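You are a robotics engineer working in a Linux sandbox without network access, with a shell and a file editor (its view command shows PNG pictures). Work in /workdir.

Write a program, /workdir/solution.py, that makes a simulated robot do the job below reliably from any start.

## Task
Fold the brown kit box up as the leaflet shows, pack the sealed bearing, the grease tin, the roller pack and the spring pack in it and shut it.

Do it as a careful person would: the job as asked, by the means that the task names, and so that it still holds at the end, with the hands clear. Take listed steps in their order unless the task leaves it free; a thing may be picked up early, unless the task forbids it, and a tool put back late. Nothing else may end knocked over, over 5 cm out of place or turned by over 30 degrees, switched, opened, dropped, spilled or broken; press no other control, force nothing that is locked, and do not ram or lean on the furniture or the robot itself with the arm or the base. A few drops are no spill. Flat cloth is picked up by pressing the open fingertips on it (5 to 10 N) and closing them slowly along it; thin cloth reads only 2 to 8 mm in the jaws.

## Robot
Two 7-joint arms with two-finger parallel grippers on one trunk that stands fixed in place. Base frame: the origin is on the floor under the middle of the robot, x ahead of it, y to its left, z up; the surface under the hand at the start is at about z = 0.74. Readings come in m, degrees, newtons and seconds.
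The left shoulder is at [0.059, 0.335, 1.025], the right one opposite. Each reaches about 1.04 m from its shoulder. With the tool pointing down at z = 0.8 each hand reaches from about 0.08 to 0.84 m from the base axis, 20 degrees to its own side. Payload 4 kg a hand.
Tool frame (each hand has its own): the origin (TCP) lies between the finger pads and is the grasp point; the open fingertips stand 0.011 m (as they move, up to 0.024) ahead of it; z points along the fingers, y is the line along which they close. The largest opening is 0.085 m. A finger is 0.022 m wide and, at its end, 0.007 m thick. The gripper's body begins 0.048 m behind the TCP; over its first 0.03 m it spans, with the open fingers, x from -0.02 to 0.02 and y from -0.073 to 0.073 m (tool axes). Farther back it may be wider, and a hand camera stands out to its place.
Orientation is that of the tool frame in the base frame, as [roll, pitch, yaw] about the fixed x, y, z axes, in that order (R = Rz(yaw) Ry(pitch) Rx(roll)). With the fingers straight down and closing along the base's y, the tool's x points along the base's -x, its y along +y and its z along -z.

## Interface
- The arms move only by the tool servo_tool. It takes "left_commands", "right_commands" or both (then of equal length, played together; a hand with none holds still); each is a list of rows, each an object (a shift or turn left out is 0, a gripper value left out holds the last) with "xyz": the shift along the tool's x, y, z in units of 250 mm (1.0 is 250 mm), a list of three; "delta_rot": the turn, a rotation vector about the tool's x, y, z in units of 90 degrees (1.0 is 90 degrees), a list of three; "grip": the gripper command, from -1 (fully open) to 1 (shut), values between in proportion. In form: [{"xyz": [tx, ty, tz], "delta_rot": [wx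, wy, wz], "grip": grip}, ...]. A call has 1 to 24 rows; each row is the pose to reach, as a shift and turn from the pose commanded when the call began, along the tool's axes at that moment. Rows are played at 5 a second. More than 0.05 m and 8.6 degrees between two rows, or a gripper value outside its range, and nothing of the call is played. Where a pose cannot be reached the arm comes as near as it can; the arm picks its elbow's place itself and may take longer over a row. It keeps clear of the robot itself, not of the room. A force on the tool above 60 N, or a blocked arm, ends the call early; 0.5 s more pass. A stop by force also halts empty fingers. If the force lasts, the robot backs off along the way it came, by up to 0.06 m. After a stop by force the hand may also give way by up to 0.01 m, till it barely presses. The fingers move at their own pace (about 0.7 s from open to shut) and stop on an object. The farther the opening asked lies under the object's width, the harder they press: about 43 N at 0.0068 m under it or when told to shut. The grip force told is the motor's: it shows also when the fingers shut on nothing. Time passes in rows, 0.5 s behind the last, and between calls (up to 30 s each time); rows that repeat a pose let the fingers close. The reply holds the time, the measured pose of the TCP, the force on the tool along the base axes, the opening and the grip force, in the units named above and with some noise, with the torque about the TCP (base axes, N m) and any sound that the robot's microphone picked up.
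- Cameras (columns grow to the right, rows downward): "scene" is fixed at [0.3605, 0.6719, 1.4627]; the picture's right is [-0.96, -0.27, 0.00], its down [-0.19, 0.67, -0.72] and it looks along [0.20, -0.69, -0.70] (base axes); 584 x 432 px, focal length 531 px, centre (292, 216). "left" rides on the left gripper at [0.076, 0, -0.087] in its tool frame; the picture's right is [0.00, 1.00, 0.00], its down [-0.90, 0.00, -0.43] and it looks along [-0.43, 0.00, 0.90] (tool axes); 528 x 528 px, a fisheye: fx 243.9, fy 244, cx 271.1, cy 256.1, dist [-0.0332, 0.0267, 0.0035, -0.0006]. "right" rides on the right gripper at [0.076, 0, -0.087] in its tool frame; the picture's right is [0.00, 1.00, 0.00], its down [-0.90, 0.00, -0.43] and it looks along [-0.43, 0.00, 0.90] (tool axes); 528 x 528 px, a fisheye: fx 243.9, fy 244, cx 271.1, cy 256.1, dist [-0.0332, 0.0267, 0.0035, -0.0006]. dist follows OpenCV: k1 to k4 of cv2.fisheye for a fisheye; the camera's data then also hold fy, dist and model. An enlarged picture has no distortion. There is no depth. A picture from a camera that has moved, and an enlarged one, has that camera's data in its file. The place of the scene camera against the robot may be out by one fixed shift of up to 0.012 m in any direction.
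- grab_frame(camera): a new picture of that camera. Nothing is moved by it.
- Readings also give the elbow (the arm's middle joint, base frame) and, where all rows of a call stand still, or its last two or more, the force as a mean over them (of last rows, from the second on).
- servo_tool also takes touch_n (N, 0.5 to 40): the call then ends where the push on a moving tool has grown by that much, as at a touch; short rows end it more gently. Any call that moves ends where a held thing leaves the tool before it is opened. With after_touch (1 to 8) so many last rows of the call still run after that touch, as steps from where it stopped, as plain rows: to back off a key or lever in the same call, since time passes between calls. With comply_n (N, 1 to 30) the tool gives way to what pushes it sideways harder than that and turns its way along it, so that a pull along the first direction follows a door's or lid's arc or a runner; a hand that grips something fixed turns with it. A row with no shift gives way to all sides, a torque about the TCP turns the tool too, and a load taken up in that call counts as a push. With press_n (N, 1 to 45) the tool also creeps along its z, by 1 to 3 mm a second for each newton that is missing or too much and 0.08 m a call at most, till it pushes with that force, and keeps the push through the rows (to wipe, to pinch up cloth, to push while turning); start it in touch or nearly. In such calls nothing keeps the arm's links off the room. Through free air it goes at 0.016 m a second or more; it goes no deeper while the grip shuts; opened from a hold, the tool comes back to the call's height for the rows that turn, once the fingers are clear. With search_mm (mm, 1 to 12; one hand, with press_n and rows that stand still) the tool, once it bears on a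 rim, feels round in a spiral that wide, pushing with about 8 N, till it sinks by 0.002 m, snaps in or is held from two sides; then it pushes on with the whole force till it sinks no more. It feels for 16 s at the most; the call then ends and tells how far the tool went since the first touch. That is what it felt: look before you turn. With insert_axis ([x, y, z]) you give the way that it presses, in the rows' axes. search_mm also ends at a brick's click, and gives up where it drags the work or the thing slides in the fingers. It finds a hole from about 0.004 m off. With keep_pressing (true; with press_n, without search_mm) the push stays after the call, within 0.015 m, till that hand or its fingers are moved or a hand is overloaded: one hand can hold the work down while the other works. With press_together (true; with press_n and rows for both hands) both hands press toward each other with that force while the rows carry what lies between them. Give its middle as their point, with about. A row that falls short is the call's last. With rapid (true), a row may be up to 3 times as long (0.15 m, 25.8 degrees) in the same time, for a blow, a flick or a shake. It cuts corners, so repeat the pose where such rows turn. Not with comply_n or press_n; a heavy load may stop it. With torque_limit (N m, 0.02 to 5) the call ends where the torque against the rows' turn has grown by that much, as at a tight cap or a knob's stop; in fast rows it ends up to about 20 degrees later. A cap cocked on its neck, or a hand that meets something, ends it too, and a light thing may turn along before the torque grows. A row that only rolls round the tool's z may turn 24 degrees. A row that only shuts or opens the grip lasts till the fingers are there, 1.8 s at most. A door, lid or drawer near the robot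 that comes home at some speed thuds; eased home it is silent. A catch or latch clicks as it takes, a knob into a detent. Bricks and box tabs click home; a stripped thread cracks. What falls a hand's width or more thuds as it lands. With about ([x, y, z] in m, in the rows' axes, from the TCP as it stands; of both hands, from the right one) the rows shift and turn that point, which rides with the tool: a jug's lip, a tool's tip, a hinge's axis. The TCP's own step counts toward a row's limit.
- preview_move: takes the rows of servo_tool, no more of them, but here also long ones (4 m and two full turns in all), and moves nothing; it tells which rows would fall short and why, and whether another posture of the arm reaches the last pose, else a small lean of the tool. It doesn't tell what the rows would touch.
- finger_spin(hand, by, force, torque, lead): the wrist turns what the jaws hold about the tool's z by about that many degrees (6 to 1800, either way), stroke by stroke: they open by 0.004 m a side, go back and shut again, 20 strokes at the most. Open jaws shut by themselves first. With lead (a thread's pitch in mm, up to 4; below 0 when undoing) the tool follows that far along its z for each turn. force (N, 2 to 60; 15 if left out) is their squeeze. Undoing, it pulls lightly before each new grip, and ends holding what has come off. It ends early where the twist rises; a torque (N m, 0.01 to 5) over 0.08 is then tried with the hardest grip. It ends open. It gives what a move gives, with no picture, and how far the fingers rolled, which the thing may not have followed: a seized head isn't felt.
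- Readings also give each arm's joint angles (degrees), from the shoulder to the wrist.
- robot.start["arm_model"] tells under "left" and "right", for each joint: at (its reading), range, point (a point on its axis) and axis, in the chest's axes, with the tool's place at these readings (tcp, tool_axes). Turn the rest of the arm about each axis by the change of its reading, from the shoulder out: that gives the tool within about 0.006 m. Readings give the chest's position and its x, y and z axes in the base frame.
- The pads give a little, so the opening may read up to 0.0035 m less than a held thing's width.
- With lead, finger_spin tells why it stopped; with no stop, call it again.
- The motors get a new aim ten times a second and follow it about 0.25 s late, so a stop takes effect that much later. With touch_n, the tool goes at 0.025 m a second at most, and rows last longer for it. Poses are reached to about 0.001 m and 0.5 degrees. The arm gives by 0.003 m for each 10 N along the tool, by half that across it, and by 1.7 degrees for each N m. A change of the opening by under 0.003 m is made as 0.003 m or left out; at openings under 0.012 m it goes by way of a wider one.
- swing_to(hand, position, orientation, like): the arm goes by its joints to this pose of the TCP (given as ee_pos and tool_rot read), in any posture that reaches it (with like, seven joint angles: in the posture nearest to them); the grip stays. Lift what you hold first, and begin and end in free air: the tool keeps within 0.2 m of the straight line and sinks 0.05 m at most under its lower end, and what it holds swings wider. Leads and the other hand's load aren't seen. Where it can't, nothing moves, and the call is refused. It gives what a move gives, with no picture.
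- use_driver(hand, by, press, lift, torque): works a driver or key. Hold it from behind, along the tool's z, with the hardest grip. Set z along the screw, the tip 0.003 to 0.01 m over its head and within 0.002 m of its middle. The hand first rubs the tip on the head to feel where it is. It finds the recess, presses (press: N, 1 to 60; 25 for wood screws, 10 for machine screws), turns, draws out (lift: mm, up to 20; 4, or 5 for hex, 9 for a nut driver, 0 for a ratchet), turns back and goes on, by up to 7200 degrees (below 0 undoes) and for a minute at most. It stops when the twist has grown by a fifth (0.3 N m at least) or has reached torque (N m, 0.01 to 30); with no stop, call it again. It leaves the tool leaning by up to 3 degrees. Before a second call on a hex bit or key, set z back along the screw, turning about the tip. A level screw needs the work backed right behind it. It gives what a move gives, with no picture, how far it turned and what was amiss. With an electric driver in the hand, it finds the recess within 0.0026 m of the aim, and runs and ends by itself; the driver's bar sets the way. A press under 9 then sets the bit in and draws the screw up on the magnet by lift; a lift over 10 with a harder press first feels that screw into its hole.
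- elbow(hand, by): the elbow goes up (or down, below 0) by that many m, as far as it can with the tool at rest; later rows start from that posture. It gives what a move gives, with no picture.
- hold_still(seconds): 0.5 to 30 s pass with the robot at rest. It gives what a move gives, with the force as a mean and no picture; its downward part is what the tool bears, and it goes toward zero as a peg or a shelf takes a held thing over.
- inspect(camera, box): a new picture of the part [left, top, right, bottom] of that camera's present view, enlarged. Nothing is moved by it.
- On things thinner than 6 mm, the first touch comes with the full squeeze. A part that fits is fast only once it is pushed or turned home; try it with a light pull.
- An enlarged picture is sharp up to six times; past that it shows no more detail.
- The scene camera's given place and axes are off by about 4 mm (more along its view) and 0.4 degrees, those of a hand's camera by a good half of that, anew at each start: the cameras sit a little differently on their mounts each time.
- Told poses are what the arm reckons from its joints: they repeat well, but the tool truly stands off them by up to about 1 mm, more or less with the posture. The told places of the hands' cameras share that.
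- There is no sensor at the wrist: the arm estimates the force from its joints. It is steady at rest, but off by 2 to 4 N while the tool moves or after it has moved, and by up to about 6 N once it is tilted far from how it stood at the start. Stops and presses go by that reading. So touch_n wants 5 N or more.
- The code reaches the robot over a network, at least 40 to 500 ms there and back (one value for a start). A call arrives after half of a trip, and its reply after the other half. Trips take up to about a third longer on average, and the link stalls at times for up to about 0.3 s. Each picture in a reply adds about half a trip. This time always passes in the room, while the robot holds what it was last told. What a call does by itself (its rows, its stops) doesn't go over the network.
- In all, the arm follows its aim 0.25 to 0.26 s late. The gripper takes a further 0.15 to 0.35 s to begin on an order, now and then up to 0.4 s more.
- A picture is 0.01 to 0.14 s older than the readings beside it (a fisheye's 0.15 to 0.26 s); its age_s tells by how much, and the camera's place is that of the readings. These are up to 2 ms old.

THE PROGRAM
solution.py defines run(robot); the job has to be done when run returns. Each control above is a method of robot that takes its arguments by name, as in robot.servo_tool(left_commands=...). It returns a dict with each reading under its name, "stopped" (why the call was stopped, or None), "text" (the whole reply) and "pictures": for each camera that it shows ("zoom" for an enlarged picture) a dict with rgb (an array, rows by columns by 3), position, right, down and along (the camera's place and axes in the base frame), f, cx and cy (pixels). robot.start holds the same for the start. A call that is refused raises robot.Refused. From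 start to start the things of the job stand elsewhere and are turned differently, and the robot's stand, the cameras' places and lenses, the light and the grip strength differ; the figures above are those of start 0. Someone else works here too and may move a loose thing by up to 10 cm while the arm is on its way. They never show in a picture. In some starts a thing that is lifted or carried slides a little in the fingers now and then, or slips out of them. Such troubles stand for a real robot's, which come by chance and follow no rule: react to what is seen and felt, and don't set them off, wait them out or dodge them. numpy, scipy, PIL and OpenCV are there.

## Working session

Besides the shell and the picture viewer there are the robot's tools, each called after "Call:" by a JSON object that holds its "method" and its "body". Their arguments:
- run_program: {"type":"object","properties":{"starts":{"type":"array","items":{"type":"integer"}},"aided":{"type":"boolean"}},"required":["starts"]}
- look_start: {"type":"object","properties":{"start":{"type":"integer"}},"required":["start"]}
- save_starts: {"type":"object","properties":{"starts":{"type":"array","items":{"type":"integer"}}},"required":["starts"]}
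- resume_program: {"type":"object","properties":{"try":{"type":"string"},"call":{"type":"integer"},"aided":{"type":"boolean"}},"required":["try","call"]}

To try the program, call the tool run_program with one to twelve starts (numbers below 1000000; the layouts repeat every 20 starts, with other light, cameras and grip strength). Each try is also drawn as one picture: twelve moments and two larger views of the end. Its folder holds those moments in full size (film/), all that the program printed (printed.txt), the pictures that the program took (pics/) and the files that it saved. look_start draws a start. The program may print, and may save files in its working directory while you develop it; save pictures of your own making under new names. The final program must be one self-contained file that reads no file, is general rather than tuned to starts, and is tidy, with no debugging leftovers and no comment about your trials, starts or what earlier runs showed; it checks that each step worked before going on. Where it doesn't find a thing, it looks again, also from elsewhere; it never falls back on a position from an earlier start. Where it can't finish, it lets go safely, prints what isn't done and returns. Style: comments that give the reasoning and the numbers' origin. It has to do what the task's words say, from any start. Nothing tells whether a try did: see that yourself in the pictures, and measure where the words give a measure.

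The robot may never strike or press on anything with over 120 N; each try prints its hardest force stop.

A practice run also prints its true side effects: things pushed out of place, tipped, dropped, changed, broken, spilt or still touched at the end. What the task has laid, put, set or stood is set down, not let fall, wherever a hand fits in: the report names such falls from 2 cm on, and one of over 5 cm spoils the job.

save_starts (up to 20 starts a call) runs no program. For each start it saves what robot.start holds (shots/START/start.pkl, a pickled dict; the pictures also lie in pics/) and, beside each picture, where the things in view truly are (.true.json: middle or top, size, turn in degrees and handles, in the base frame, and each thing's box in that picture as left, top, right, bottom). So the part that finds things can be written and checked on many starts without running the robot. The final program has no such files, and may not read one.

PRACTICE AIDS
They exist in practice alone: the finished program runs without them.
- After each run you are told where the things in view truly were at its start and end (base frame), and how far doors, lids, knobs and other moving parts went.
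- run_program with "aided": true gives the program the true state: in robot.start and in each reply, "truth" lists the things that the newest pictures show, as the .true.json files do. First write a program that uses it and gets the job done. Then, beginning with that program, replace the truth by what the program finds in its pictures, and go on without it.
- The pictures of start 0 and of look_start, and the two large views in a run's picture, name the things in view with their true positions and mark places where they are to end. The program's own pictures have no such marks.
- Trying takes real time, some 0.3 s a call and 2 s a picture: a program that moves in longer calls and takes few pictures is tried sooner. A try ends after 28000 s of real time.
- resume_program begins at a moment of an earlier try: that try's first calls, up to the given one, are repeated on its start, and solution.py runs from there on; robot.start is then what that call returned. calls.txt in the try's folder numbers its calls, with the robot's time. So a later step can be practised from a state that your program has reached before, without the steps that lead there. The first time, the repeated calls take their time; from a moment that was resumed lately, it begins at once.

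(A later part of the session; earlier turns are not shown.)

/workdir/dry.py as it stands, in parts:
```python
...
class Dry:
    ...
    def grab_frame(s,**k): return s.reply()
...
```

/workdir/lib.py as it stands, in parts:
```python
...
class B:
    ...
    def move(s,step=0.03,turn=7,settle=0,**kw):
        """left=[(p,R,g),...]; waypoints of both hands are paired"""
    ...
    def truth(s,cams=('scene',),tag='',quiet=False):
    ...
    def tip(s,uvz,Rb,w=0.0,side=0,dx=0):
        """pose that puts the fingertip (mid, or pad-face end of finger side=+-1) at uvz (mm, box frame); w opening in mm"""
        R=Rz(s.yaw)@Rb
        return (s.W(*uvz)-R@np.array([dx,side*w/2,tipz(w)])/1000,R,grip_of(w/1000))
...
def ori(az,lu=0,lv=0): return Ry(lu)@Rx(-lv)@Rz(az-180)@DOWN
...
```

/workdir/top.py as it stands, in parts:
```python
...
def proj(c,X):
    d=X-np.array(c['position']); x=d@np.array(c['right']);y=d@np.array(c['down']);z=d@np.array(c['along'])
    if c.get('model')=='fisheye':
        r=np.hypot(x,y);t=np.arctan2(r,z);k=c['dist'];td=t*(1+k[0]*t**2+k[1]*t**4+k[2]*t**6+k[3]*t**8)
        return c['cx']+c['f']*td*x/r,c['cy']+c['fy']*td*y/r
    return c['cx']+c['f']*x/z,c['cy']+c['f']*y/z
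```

```bash
cd /workdir; ls runs; tail -15 runs/027_start10/calls.txt; ls runs/027_start10 runs/027_start10/film; cat mk.sh; cat mont.py; cat top.py; cat dry.py
```

```text
002_start4
003_start4
004_start4
005_start4
006_start4
007_start4
008_start4
009_start4
010_start10
011_start10
012_start10
013_start10
014_start10
015_start10
016_start10
017_start10
018_start10
019_start10
020_start10
021_start10
022_start10
023_start10
024_start10
025_start10
026_start10
027_start10
200 279.4 s servo_tool
201 281.6 s servo_tool
202 281.8 s grab_frame
203 283.1 s servo_tool
204 283.2 s grab_frame
205 284.5 s servo_tool
206 284.6 s grab_frame
207 286.0 s servo_tool
208 286.1 s grab_frame
209 287.4 s servo_tool
210 287.6 s grab_frame
211 288.9 s servo_tool
212 289.0 s grab_frame
213 290.7 s servo_tool
214 290.9 s grab_frame
runs/027_start10:
calls.txt
film
film.png
pics
printed.txt
solution.py

runs/027_start10/film:
00_273s.png
01_273s.png
02_273s.png
03_287s.png
04_287s.png
05_287s.png
06_287s.png
07_287s.png
08_287s.png
09_291s.png
10_291s.png
11_291s.png
#!/bin/bash
cat lib.py "$@" > solution.py; python3 -m py_compile solution.py
import cv2,numpy as np,sys,glob
# mont.py run cols size [crop l,t,r,b] names...
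run=glob.glob(f'runs/{int(sys.argv[1]):03d}_*')[0]; cols=int(sys.argv[2]); size=int(sys.argv[3]); a=sys.argv[4:]
crop=None
if ',' in a[0]: crop=list(map(int,a[0].split(','))); a=a[1:]
fs=[]
for n in a: fs+=sorted(glob.glob(f'{run}/pics/{n}.png')+glob.glob(f'{run}/{n}.png'))
ims=[]
for f in fs:
    i=cv2.imread(f)
    if crop: i=i[crop[1]:crop[3],crop[0]:crop[2]]
    i=cv2.resize(i,(size,int(size*i.shape[0]/i.shape[1])),interpolation=cv2.INTER_AREA if size<i.shape[1] else cv2.INTER_CUBIC)
    cv2.putText(i,f.split('/')[-1][:-4],(3,14),0,.45,(0,0,255),1); ims.append(i)
H=max(i.shape[0] for i in ims)
ims=[cv2.copyMakeBorder(i,0,H-i.shape[0],0,0,0) for i in ims]
while len(ims)%cols: ims.append(ims[0]*0)
cv2.imwrite('pics/a.png',np.vstack([np.hstack(ims[k:k+cols]) for k in range(0,len(ims),cols)]))
import cv2,json,numpy as np,pickle
TP=json.load(open('true_poses.json'))
def proj(c,X):
    d=X-np.array(c['position']); x=d@np.array(c['right']);y=d@np.array(c['down']);z=d@np.array(c['along'])
    if c.get('model')=='fisheye':
        r=np.hypot(x,y);t=np.arctan2(r,z);k=c['dist'];td=t*(1+k[0]*t**2+k[1]*t**4+k[2]*t**6+k[3]*t**8)
        return c['cx']+c['f']*td*x/r,c['cy']+c['fy']*td*y/r
    return c['cx']+c['f']*x/z,c['cy']+c['f']*y/z
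"""Offline stand-in for the robot: kinematics only."""
import numpy as np, pickle, json, sys, importlib.util, traceback
from scipy.spatial.transform import Rotation as Rot
from lib import world_spheres, gap
def rv(a,t):
    K=np.array([[0,-a[2],a[1]],[a[2],0,-a[0]],[-a[1],a[0],0]]); return np.eye(3)+np.sin(t)*K+(1-np.cos(t))*K@K
class Arm:
    def __init__(s,m,chest):
        s.q0=np.radians(m['at']);s.P=np.array(m['point'])+chest;s.A=np.array(m['axis']);s.A/=np.linalg.norm(s.A,axis=1)[:,None]
        s.t=np.array(m['tcp'])+chest;s.R=Rot.from_matrix(np.array(m['tool_axes']).T).as_matrix();s.lim=np.radians(m['range']);s.q=s.q0.copy()
    def fk(s,q):
        R=np.eye(3);t=np.zeros(3);P=[];A=[]
        for i in range(7):
            p=R@s.P[i]+t;a=R@s.A[i];P.append(p);A.append(a);Q=rv(a,q[i]-s.q0[i]);R=Q@R;t=Q@(t-p)+p
        return R@s.t+t,R@s.R,np.array(P),np.array(A)
    def ik(s,p,R,q=None,n=12,null=0.03):
        q=s.q.copy() if q is None else q.copy()
        for it in range(n):
            t,Rc,P,A=s.fk(q);e=np.r_[p-t,0.3*Rot.from_matrix(R@Rc.T).as_rotvec()]
            J=np.r_[np.cross(A,t-P).T,0.3*A.T];Ji=J.T@np.linalg.inv(J@J.T+1e-4*np.eye(6))
            g=-np.clip(q-(s.lim[:,1]-.35),0,9)*5+np.clip(s.lim[:,0]+.35-q,0,9)*5;g[2]-=q[2]
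            d=Ji@e+(np.eye(7)-Ji@J)@g*null*(it<n-3);d*=min(1,.4/np.abs(d).max());q=np.clip(q+d,s.lim[:,0],s.lim[:,1])
            if it>2 and np.abs(e).max()<2e-4: break
        return q,np.abs(e).max()
class Dry:
    dry=True
    class Refused(Exception): pass
    def __init__(s,i):
        s.i=i;s.start=pickle.load(open(f'shots/{i}/start.pkl','rb'));S=s.start
        s.arm={h:Arm(S['arm_model'][h],np.array(S['chest position'])) for h in('left','right')}
        s.pose={h:[np.array(S[h+'_ee_pos']),Rot.from_euler('xyz',S[h+'_tool_rot'],degrees=True).as_matrix(),-1] for h in s.arm}
        x,y,a=json.load(open('true_poses.json'))[i]
        s.truth=[dict(name='brown kit box',centre=[x,y,.741],yaw=a+180,tilt=0)];s.t=0;s.issues={};s.c=np.array([x,y,.74]);s.a=np.radians(a);s.calls=0
    def reply(s):
        r=dict(stopped=None,text='',clock=round(s.t,1),truth=s.truth,pictures={});s.calls+=1
        for h,(p,R,g) in s.pose.items():
            r.update({h+'_ee_pos':list(p),h+'_tool_rot':list(Rot.from_matrix(R).as_euler('xyz',degrees=True)),h+'_contact_force':[0,0,0],h+'_moment':[0,0,0],h+'_opening':(1-g)*.0425,h+'_joint angles':list(np.degrees(s.arm[h].q)),h+'_grip_force':0})
        return r
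    def note(s,kind,val):
        st=[f for f in traceback.extract_stack() if f.filename.endswith('solution.py') and f.name not in('move','run','swing','press','play')]
        k=(kind,f'{st[0].name}:{st[0].lineno}' if st else 'run');s.issues[k]=max(s.issues.get(k,-1e9),round(val))
    def check(s,h,err):
        q=s.arm[h].q;l=s.arm[h].lim
        if err>.002: s.note(h[0]+' unreached',err*1000)
        m=np.degrees(np.minimum(q-l[:,0],l[:,1]-q))
        if m.min()<6: s.note(h[0]+f' limit j{m.argmin()+1}',6-m.min())
        A,r=world_spheres(*s.pose[h]);u=(A[:,0]-s.c[0])*np.cos(s.a)+(A[:,1]-s.c[1])*np.sin(s.a)
        over=(u+r-(.18+.35*(A[:,2]-.74)))[A[:,2]<1.05]
        if len(over) and over.max()>0: s.note(h[0]+' leaflet',over.max()*1000)
        low=(.745+r-A[:,2])[r>.01].max()
        if low>0 and not any(f.name=='press' for f in traceback.extract_stack()): s.note(h[0]+' bench',low*1000)
        L=[]
        for k in s.arm:
            P=s.arm[k].fk(s.arm[k].q)[2];L.append(np.vstack([np.linspace(P[1],P[3],8),np.linspace(P[3],P[5],8),np.linspace(P[5],P[6],4)]))
        d=np.linalg.norm(L[0][:,None]-L[1][None],axis=2).min()
        if d<.12: s.note('links',(.12-d)*1000)
    def servo_tool(s,**kw):
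        base={h:list(s.pose[h]) for h in s.arm};prev={h:list(s.pose[h]) for h in s.arm}
        n=len(kw.get('left_commands') or kw['right_commands']);assert n<=24
        for i in range(n):
            for h in s.arm:
                if h+'_commands' not in kw: continue
                row=kw[h+'_commands'][i];p,R,_=base[h]
                new=[p+R@np.array(row.get('xyz',[0,0,0]))*.25,R@Rot.from_rotvec(np.array(row.get('delta_rot',[0,0,0]))*90,degrees=True).as_matrix(),row.get('grip',s.pose[h][2])]
                assert np.linalg.norm(new[0]-s.pose[h][0])<=.05 and np.degrees(Rot.from_matrix(s.pose[h][1].T@new[1]).magnitude())<=8.6
                s.pose[h]=new;q,e=s.arm[h].ik(new[0],new[1]);j=np.degrees(np.abs(q-s.arm[h].q)).max();s.arm[h].q=q
                if j>25: s.note(h[0]+' jump',j)
                if i%2==0 or i==n-1: s.check(h,e)
        s.t+=n*.2+.7;return s.reply()
    def swing_to(s,hand,position,orientation,like=None):
        R=Rot.from_euler('xyz',orientation,degrees=True).as_matrix();a=s.arm[hand]
        a.q,e=a.ik(np.array(position),R,np.radians(like) if like else None,60);s.pose[hand][:2]=np.array(position),R;s.check(hand,e);s.t+=5;return s.reply()
    def grab_frame(s,**k): return s.reply()
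    inspect=hold_still=elbow=grab_frame
if __name__=='__main__':
    sp=importlib.util.spec_from_file_location('solution','/workdir/solution.py');m=importlib.util.module_from_spec(sp);sp.loader.exec_module(m)
    for i in map(int,sys.argv[1:]):
        r=Dry(i);m.run(r);print(i,'t',round(r.t),'calls',r.calls,'; '.join(f'{k[0]}@{k[1]}={v}' for k,v in r.issues.items()))
```

View /workdir/runs/027_start10/film.png

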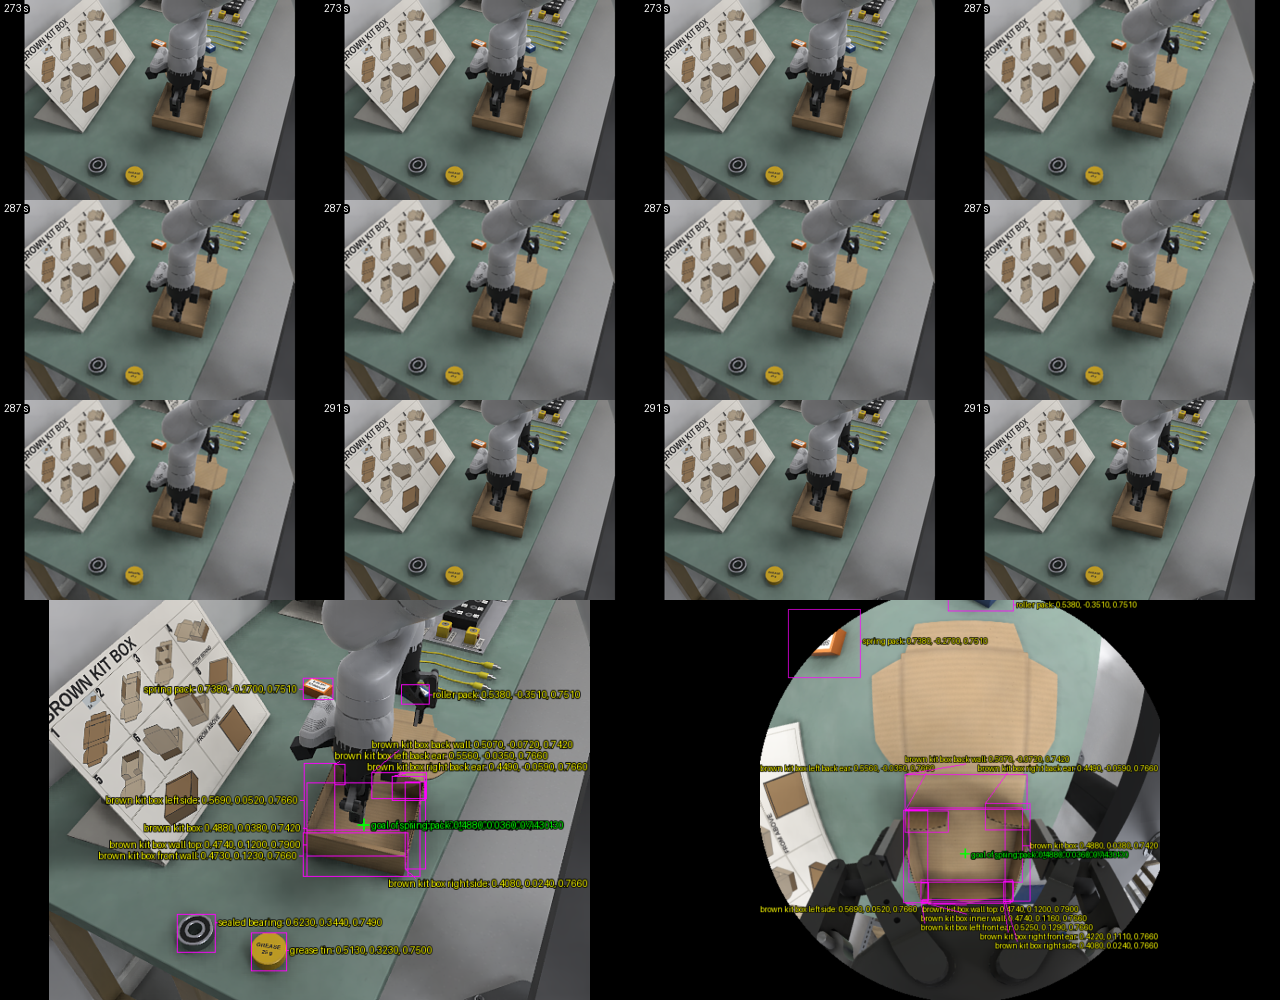

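View /workdir/start0/pics/000_scene.png

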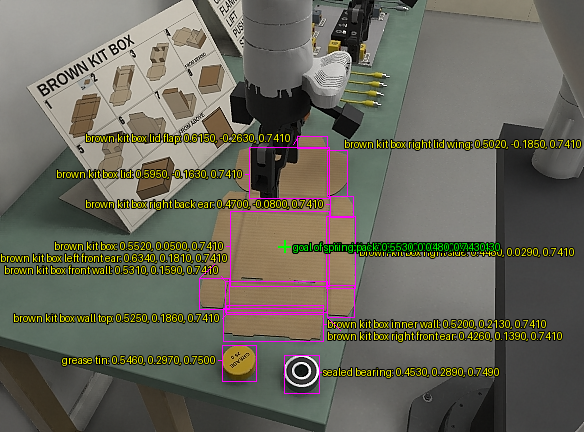

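```bash
cd /workdir; cat runs/025_start10/solution.py | tail -25; cat runs/027_start10/printed.txt | head -60; ls pics | head -50; cat runs/027_start10/../../shots/10/pics/000_scene.true.json | python3 -c "
import json,sys
d=json.load(sys.stdin)
for t in (d if isinstance(d,list) else d['things']): print(t)"
```

```text
    b.move(right=[b.tip((0,-84,z),Rn,w) for z,w in ((58,85),(44,85),(38,78),(33,72))],step=0.006,settle=2); b.show('right','hold'); b.truth(['right'])
def front_roll(b):
    b.move(left=[span(b,(130,130),(165,60))]); b.move(left=[span(b,(115,110),(145,32))]); b.truth(['left'])
    for pi,po in (((63,106),(87,36)),((62,80),(87,34)),((56,68),(87,33)),((52,56),(87,32)),((52,45),(87,30)),((55,36),(87,27)),((61,28),(87,24)),((68,23),(87,21)),((75,20),(87,19)),((81,18),(86,18))):
        b.move(left=[span(b,pi,po)],step=0.008,settle=2); b.show('left',f'{pi}'); b.truth(['left'])
        if b.last['left_contact_force'][2]>30 or b.last['left_opening']*1000>np.hypot(pi[0]-po[0],pi[1]-po[1])+15: return
    b.move(left=[span(b,(68,18),(98,18))],settle=3); b.truth(['left'])
def front_over(b):
    R=ori(0,0,10)
    C=lambda v,z: b.tip((0,v,z),R,0)
    b.move(left=[C(165,125)],settle=2); b.move(left=[C(165,62)])
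    for v,z in ((130,76),(100,84),(75,84),(58,72),(50,56),(48,44),(50,34),(55,26)):
        b.move(left=[C(v,z)],step=0.008); b.show('left',f'{v},{z}'); b.truth(['left'])
        if b.last['left_contact_force'][2]>25: break
    b.move(left=[C(48,46),C(52,60),C(66,74),C(90,82),C(120,82),C(135,82),C(135,125)],step=0.012); b.truth(['left'])
ONLY=("F","T","I","Lf","Rf","Ls","Rs")
def run(robot):
    b=B(robot); b.truth(['left'])
    b.move(left=[span(b,(62,18),(98,18)),span(b,(62,9),(98,9))],settle=2); b.truth(['left'])
    for pi,po in (((66,9),(88,9)),((70,10),(88,9)),((74,11),(88,9)),((78,11.5),(88,10)),((82,11),(86,10.5))):
        b.move(left=[span(b,pi,po)],step=0.008,settle=2); b.show('left',f'{pi}'); print(b.last['left_grip_force']); b.truth(['left'])
    b.move(left=[span(b,(82,7),(86,7))],settle=3); b.show('left'); b.truth(['left'])
    b.move(left=[span(b,(68,11),(98,11))],settle=3); b.truth(['left'])
    b.move(left=[span(b,(55,11),(108,11))],settle=3); b.truth(['left'])
    b.move(left=[span(b,(55,110),(108,110))],settle=3); b.truth(['left'])
  T  ([0.488, 0.038], 9.9, 0) F=90 I=108 Ls=92 Rs=92 T=70
  T  ([0.488, 0.038], 9.9, 0) F=90 I=108 Ls=92 Rs=91 T=70
clock: 279.4
left_ee_pos: [0.4747, 0.1166, 0.8443]
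left_tool_rot: [-179.7, 0.0, 9.8]
left_contact_force: [1.1, 1.3, 0.7]
left_mean force: [1.01, 1.22, 0.23]
left_moment: [-0.11, 0.13, 0.2]
left_opening: 0.0
left_grip_force: 25.2
left_joint angles: [24.5, 34.9, -4.0, 98.7, 3.5, 46.7, -40.0]
left_elbow: [0.2809, 0.235, 1.3701]
right_ee_pos: [0.5114, -0.0999, 0.8788]
right_tool_rot: [179.7, -0.4, -80.4]
right_contact_force: [0.1, 1.6, -0.1]
right_mean force: [0.18, 1.46, -0.09]
right_moment: [-0.23, 0.23, -0.21]
right_opening: 0.0851
right_grip_force: 0.0
right_joint angles: [48.1, 39.2, 35.1, 88.9, -24.5, 60.1, -87.0]
right_elbow: [0.2439, -0.1339, 1.3481]
left joints allow a turn about the tool's z of: [270.0, -190.0]
chest position: [-0.0002, 0.0001, 1.0247]
chest axes: [[1.0, 0.0, 0.0], [0.0, 1.0, 0.0], [0.0, 0.0, 1.0]] ['stopped', 'text', 'clock', 'left_ee_pos', 'left_tool_rot', 'left_contact_force', 'left_mean force', 'left_moment', 'left_opening', 'left_grip_force', 'left_joint angles', 'left_elbow', 'right_ee_pos', 'right_tool_rot', 'right_contact_force', 'right_mean force', 'right_moment', 'right_opening', 'right_grip_force', 'right_joint angles', 'right_elbow', "left joints allow a turn about the tool's z of", 'chest position', 'chest axes', 'truth', 'pictures']
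54 t=281.6 left err [0.5 0.2 0.1] rot 0.3 F [1.9, 0.4, -0.3] w 0.0
  T  ([0.488, 0.038], 9.9, 0) F=90 I=108 Ls=92 Rs=91 T=70
50 t=283.1 left err [ 0.4 -0.2  2.6] rot 0.3 F [0.2, 0.9, 4.7] w 0.0
  T  ([0.488, 0.038], 9.9, 0) F=90 I=99 Ls=89 Rs=89 T=80
   TXT ['heard: click, click']
46 t=284.5 left err [ 0.6 -1.1  6.6] rot 0.2 F [-1.3, 1.1, 10.8] w 0.0
  T  ([0.488, 0.038], 9.9, 0) F=90 I=99 Ls=89 Rs=89 T=80
42 t=286.0 left err [ 0.7 -1.3 10.2] rot 0.2 F [-2.5, 1.9, 17.9] w 0.0
  T  ([0.488, 0.038], 9.9, 0) F=90 I=96 Ls=89 Rs=89 T=83
38 t=287.4 left err [ 0.9 -1.4 13.3] rot 0.3 F [-4.4, 2.9, 25.0] w 0.0
  T  ([0.488, 0.038], 9.9, 0) F=91 I=90 Ls=89 Rs=89 T=90
34 t=288.9 left err [ 0.9 -1.5 16.9] rot 0.3 F [-6.1, 4.1, 31.6] w 0.0
  T  ([0.488, 0.038], 9.9, 0) F=91 I=87 Ls=90 Rs=90 T=92
  T  ([0.488, 0.038], 9.9, 0) F=89 I=87 Ls=90 Rs=90 T=93
  GAP -36 ['<module>:74', 'run:232']
Traceback (most recent call last):
  File "solution.py", line 232, in run
    b.move(left=[b.tip((0,0,130),ori(-90),60)],settle=2); b.truth(['left'])
    ~~~~~~^^^^^^^^^^^^^^^^^^^^^^^^^^^^^^^^^^^^^^^^^^^^^^
  File "solution.py", line 48, in move
    if G<-0.004 and not (type(s.r).__name__=='Dry'): raise RuntimeError('gap')
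                                                     ^^^^^^^^^^^^^^^^^^^^^^^^^
RuntimeError: gap
a.png
b.png
m0.png
m1.png
{'name': 'brown kit box', 'centre': [0.488, 0.03, 0.741], 'size': [0.163, 0.173, 0.003], 'yaw': -170.0, 'tilt': 0, 'foot_top_z': [0.74, 0.743], 'box': [278, 193, 404, 294]}
{'name': 'sealed bearing', 'centre': [0.623, 0.344, 0.749], 'size': [0.052, 0.052, 0.018], 'yaw': -6.0, 'tilt': 0, 'foot_top_z': [0.74, 0.758], 'box': [138, 339, 179, 380]}
{'name': 'brown kit box inside', 'top': [0.489, 0.029, 0.743], 'size': [0.136, 0.136], 'yaw': -170.0}
{'name': 'grease tin', 'centre': [0.513, 0.323, 0.75], 'size': [0.049, 0.049, 0.02], 'yaw': -162.0, 'tilt': 0, 'foot_top_z': [0.74, 0.76], 'box': [218, 359, 256, 400]}
{'name': 'roller pack', 'centre': [0.538, -0.351, 0.751], 'size': [0.056, 0.036, 0.022], 'yaw': 155.0, 'tilt': 0, 'foot_top_z': [0.74, 0.762], 'box': [380, 88, 414, 116]}
{'name': 'spring pack', 'centre': [0.738, -0.27, 0.751], 'size': [0.056, 0.036, 0.022], 'yaw': -7.0, 'tilt': 0, 'foot_top_z': [0.74, 0.762]}
{'name': 'brown kit box inner wall', 'centre': [0.459, 0.194, 0.741], 'handles': [[0.456, 0.21, 0.741]], 'moves': 'turns', 'axis': [0.98, 0.18, 0.0], 'pivot': [0.463, 0.171, 0.741], 'now': 0.0, 'shut_open': [90.0, 0.0], 'box': [261, 298, 375, 352]}
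{'name': 'brown kit box wall top', 'centre': [0.464, 0.167, 0.741], 'moves': 'turns', 'axis': [0.98, 0.18, 0.0], 'pivot': [0.464, 0.164, 0.741], 'now': -0.0, 'shut_open': [90.0, 0.0], 'box': [269, 294, 375, 324]}
{'name': 'brown kit box front wall', 'centre': [0.469, 0.14, 0.741], 'moves': 'turns', 'axis': [0.98, 0.18, 0.0], 'pivot': [0.473, 0.116, 0.741], 'now': -0.0, 'shut_open': [90.0, 0.0], 'box': [268, 269, 384, 322]}
{'name': 'brown kit box left front ear', 'centre': [0.573, 0.16, 0.741], 'handles': [[0.559, 0.18, 0.741]], 'moves': 'turns', 'axis': [0.98, 0.18, 0.0], 'pivot': [0.579, 0.131, 0.741], 'now': -0.0, 'shut_open': [90.0, 0.0], 'box': [242, 260, 277, 298]}
{'name': 'brown kit box right front ear', 'centre': [0.364, 0.122, 0.741], 'handles': [[0.364, 0.145, 0.741]], 'moves': 'turns', 'axis': [0.98, 0.18, 0.0], 'pivot': [0.369, 0.093, 0.741], 'now': -0.0, 'shut_open': [90.0, 0.0], 'box': [379, 292, 416, 332]}
{'name': 'brown kit box right back ear', 'centre': [0.404, -0.097, 0.741], 'handles': [[0.412, -0.117, 0.741]], 'moves': 'turns', 'axis': [-0.98, -0.18, 0.0], 'pivot': [0.398, -0.07, 0.741], 'now': 0.0, 'shut_open': [90.0, 0.0], 'box': [405, 192, 434, 220]}
{'name': 'brown kit box right lid wing', 'centre': [0.433, -0.204, 0.741], 'handles': [[0.421, -0.217, 0.741]], 'moves': 'turns', 'axis': [-0.18, 0.98, 0.0], 'pivot': [0.451, -0.197, 0.741], 'now': 0.0, 'shut_open': [90.0, 0.0], 'box': [406, 138, 439, 191]}
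{'name': 'brown kit box back wall', 'centre': [0.508, -0.079, 0.741], 'moves': 'turns', 'axis': [-0.98, -0.18, 0.0], 'pivot': [0.504, -0.055, 0.741], 'now': -0.0, 'shut_open': [90.0, 0.0], 'box': [309, 175, 408, 213]}
{'name': 'brown kit box lid', 'centre': [0.527, -0.183, 0.741], 'moves': 'turns', 'axis': [-0.98, -0.18, 0.0], 'pivot': [0.512, -0.103, 0.741], 'now': 0.0, 'shut_open': [90.0, 0.0], 'box': [319, 122, 419, 192]}
{'name': 'brown kit box left side', 'centre': [0.593, 0.049, 0.741], 'moves': 'turns', 'axis': [0.18, -0.98, 0.0], 'pivot': [0.569, 0.045, 0.741], 'now': 0.0, 'shut_open': [90.0, 0.0], 'box': [249, 189, 308, 268]}
```

```bash
cd /workdir; cat > e1.py <<'E'
def run(robot):
    b=B(robot); b.truth(['scene'])
    b.move(left=[b.tip((0,120,200),ori(0),60)],right=[b.tip((-60,-200,200),ori(-90),85)],settle=2)
    for box in ([0,40,290,260],[100,60,260,180],[60,130,220,250]):
        robot.inspect(camera='scene',box=box)
    robot.inspect(camera='left',box=[100,0,428,250])
    robot.grab_frame(camera='left');robot.grab_frame(camera='right')
E
./mk.sh tray.py e1.py
```

```text
(no output)
```

Call:
{"method": "resume_program", "body": {"try": "027_start10", "call": 214, "aided": true}}

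```text
start 10: the program ran to its end; ended at 294 s after 8 calls; force stops 0; side effects: none; picture: runs/028_start10/film.png
truly, at the start (base frame, m): brown kit box middle [0.488, 0.03, 0.741], turned -170.0 degrees; sealed bearing middle [0.623, 0.344, 0.749], turned -6.0 degrees; brown kit box inside top [0.489, 0.029, 0.743], turned -170.0 degrees; grease tin middle [0.513, 0.323, 0.75], turned -162.0 degrees; roller pack middle [0.538, -0.351, 0.751], turned 155.0 degrees; spring pack middle [0.738, -0.27, 0.751], turned -7.0 degrees; brown kit box inner wall middle [0.459, 0.194, 0.741], turned to 0.0 degrees (shut 90.0, open 0.0); brown kit box wall top middle [0.464, 0.167, 0.741], turned to -0.0 degrees (shut 90.0, open 0.0); brown kit box front wall middle [0.469, 0.14, 0.741], turned to -0.0 degrees (shut 90.0, open 0.0); brown kit box left front ear middle [0.573, 0.16, 0.741], turned to -0.0 degrees (shut 90.0, open 0.0); brown kit box right front ear middle [0.364, 0.122, 0.741], turned to -0.0 degrees (shut 90.0, open 0.0); brown kit box right back ear middle [0.404, -0.097, 0.741], turned to 0.0 degrees (shut 90.0, open 0.0); brown kit box right lid wing middle [0.433, -0.204, 0.741], turned to 0.0 degrees (shut 90.0, open 0.0); brown kit box back wall middle [0.508, -0.079, 0.741], turned to -0.0 degrees (shut 90.0, open 0.0); brown kit box lid middle [0.527, -0.183, 0.741], turned to 0.0 degrees (shut 90.0, open 0.0); brown kit box left side middle [0.593, 0.049, 0.741], turned to 0.0 degrees (shut 90.0, open 0.0)
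truly, at the end (base frame, m): brown kit box middle [0.488, 0.038, 0.742], turned -170.0 degrees; sealed bearing middle [0.623, 0.344, 0.749], turned -6.0 degrees; brown kit box inside top [0.488, 0.036, 0.743], turned -170.0 degrees; grease tin middle [0.513, 0.323, 0.75], turned -162.0 degrees; roller pack middle [0.538, -0.351, 0.751], turned 155.0 degrees; spring pack middle [0.738, -0.27, 0.751], turned -7.0 degrees; brown kit box wall top middle [0.474, 0.12, 0.79], turned to 92.6 degrees (shut 90.0, open 0.0); brown kit box front wall middle [0.473, 0.123, 0.766], turned to 89.4 degrees (shut 90.0, open 0.0); brown kit box inner wall middle [0.474, 0.116, 0.766], turned to 86.6 degrees (shut 90.0, open 0.0); brown kit box right lid wing middle [0.431, -0.196, 0.742], turned to 0.0 degrees (shut 90.0, open 0.0); brown kit box right back ear middle [0.449, -0.059, 0.766], turned to 79.0 degrees (shut 90.0, open 0.0); brown kit box lid middle [0.525, -0.176, 0.741], turned to 0.1 degrees (shut 90.0, open 0.0); brown kit box back wall middle [0.507, -0.072, 0.742], turned to -0.2 degrees (shut 90.0, open 0.0); brown kit box left side middle [0.569, 0.052, 0.766], turned to 89.6 degrees (shut 90.0, open 0.0); brown kit box right side middle [0.408, 0.024, 0.766], turned to 89.6 degrees (shut 90.0, open 0.0); brown kit box left back ear middle [0.556, -0.035, 0.766], turned to 90.2 degrees (shut 90.0, open 0.0)
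truly, parts that move: brown kit box inner wall turns from 90 (shut) to 0 (open) degrees: 0 at the start, 0 to 108.5 on the way, 86.6 at the end; brown kit box wall top turns from 90 (shut) to 0 (open) degrees: -0 at the start, -0 to 92.6 on the way, 92.6 at the end; brown kit box front wall turns from 90 (shut) to 0 (open) degrees: -0 at the start, -0 to 90.6 on the way, 89.4 at the end; brown kit box left front ear turns from 90 (shut) to 0 (open) degrees: -0 at the start, -0 to -0 on the way, -0 at the end; brown kit box right front ear turns from 90 (shut) to 0 (open) degrees: -0 at the start, -0 to -0 on the way, -0 at the end; brown kit box right back ear turns from 90 (shut) to 0 (open) degrees: 0 at the start, 0 to 81.3 on the way, 79 at the end; brown kit box right lid wing turns from 90 (shut) to 0 (open) degrees: 0 at the start, 0 to 0 on the way, 0 at the end; brown kit box back wall turns from 90 (shut) to 0 (open) degrees: -0 at the start, -0.2 to 0.1 on the way, -0.2 at the end
  T  ([0.488, 0.038], 9.9, 0) F=89 I=87 Lb=90 Ls=90 Rb=79 Rs=90 T=93
```

```bash
cd /workdir; ls runs/028_start10/pics | tail -20; python3 mont.py 28 3 520 '21[6-9]*' '22*'
```

```text
254_left.json
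254_left.png
255_scene.json
255_scene.png
257_zoom.json
257_zoom.png
258_zoom.json
258_zoom.png
259_zoom.json
259_zoom.png
260_zoom.json
260_zoom.png
261_left.json
261_left.png
262_right.json
262_right.pngTraceback (most recent call last):
  File "/workdir/mont.py", line 14, in <module>
    H=max(i.shape[0] for i in ims)
ValueError: max() iterable argument is empty
```

View /workdir/pics/a.png

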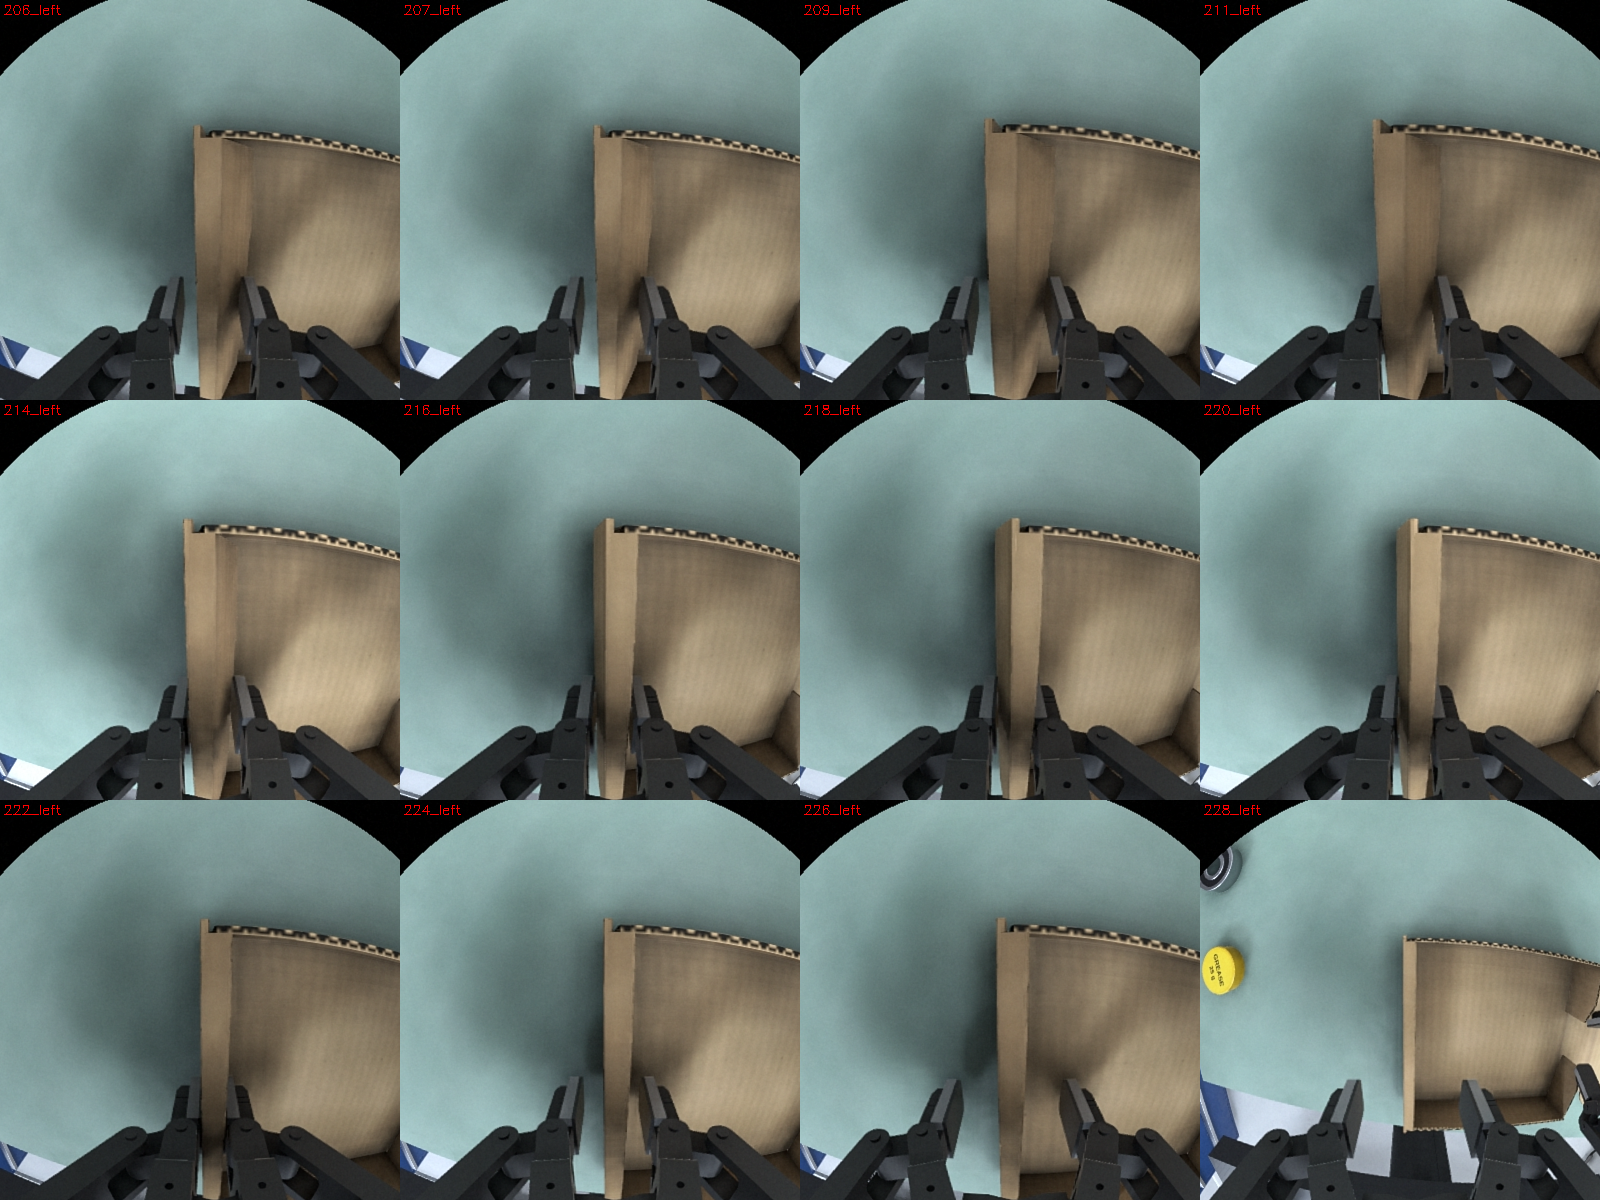

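```bash
cd /workdir; python3 mont.py 28 3 600 '25[7-9]*' '26*'
```

```text
(no output)
```

View /workdir/pics/a.png

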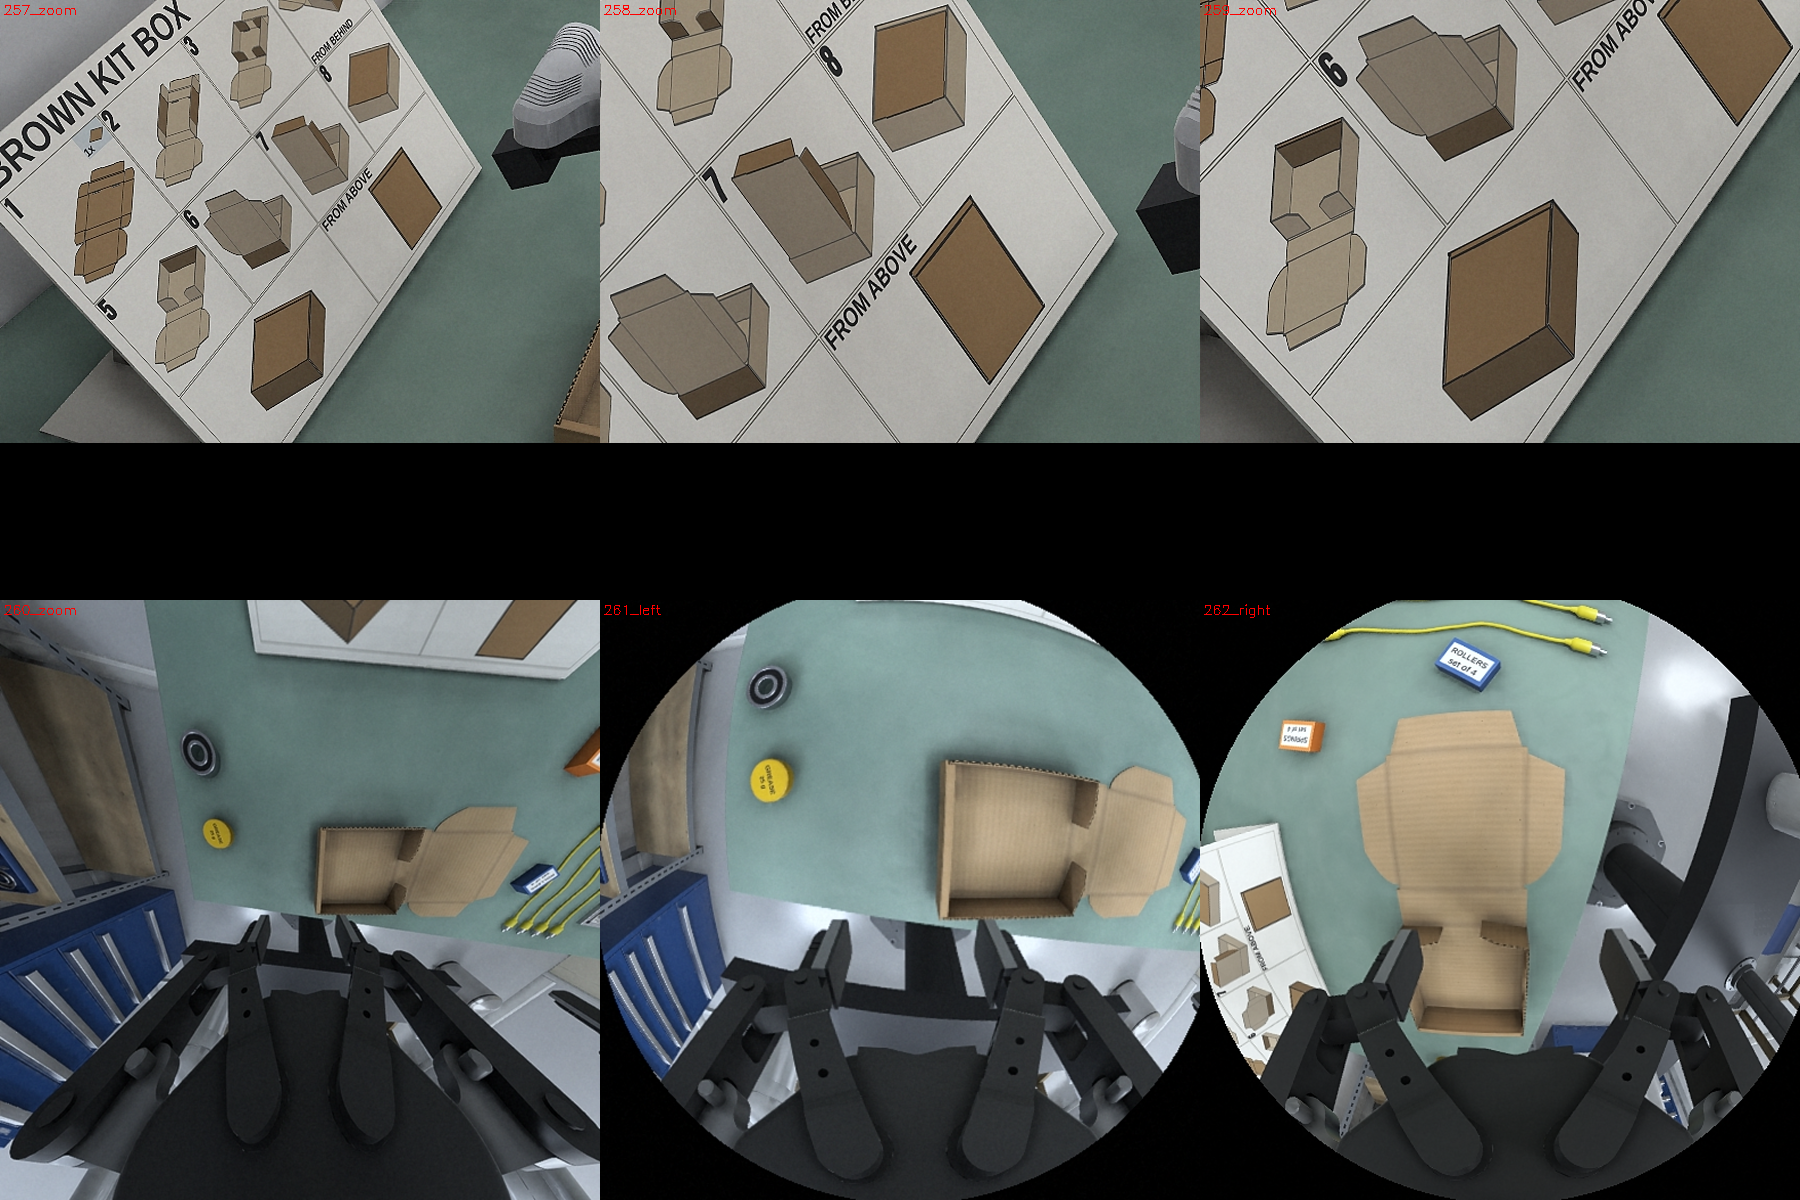

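```bash
cd /workdir
cat > rc.py <<'E'
import cv2,json,sys,numpy as np,glob
from top import proj
# rc.py picture cx cy yaw z u0 u1 v0 v1 scale
f=sys.argv[1]; cx,cy,yaw,z,u0,u1,v0,v1,k=map(float,sys.argv[2:])
c=json.load(open(f[:-4]+'.json')); im=cv2.imread(f)
U,V=np.meshgrid(np.arange(u0,u1,1/k),np.arange(v1,v0,-1/k)); a=np.radians(yaw)
X=np.stack([cx+(U*np.cos(a)-V*np.sin(a))/1000,cy+(U*np.sin(a)+V*np.cos(a))/1000,U*0+.74+z/1000],-1)
x,y=proj(c,X); o=cv2.remap(im,x.astype('f4'),y.astype('f4'),cv2.INTER_CUBIC)
for u in range(int(np.ceil(u0/20))*20,int(u1),20):
    cv2.putText(o,str(u),(int((u-u0)*k)-10,12),0,.4,(0,0,255))
    for v in range(int(np.ceil(v0/20))*20,int(v1),20):
        cv2.drawMarker(o,(int((u-u0)*k),int((v1-v)*k)),(255,0,0),cv2.MARKER_CROSS,5); cv2.putText(o,str(v),(0,int((v1-v)*k)+4),0,.4,(0,0,255))
cv2.imwrite('pics/a.png',o)
E
python3 rc.py runs/028_start10/pics/262_right.png .4875 .038 10 3 -140 140 -360 -70 3.5; cat runs/028_start10/pics/260_zoom.json; cat runs/028_start10/pics/262_right.json
```

```text
{"position": [0.5427, 0.1705, 1.0462], "right": [0.1694, -0.9855, 0.0043], "down": [-0.8886, -0.1509, 0.4331], "along": [-0.4262, -0.0772, -0.9014], "f": 123.1, "cx": 263.8, "cy": 263.8, "age_s": 0.184}{"position": [0.4747, -0.2427, 1.0363], "right": [-0.9843, -0.1767, -0.0032], "down": [-0.161, 0.8895, 0.4278], "along": [-0.0726, 0.4215, -0.9039], "f": 243.9, "cx": 271.1, "cy": 256.1, "fy": 244.0, "dist": [-0.0332, 0.0267, 0.0035, -0.0006], "model": "fisheye", "age_s": 0.24}
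```

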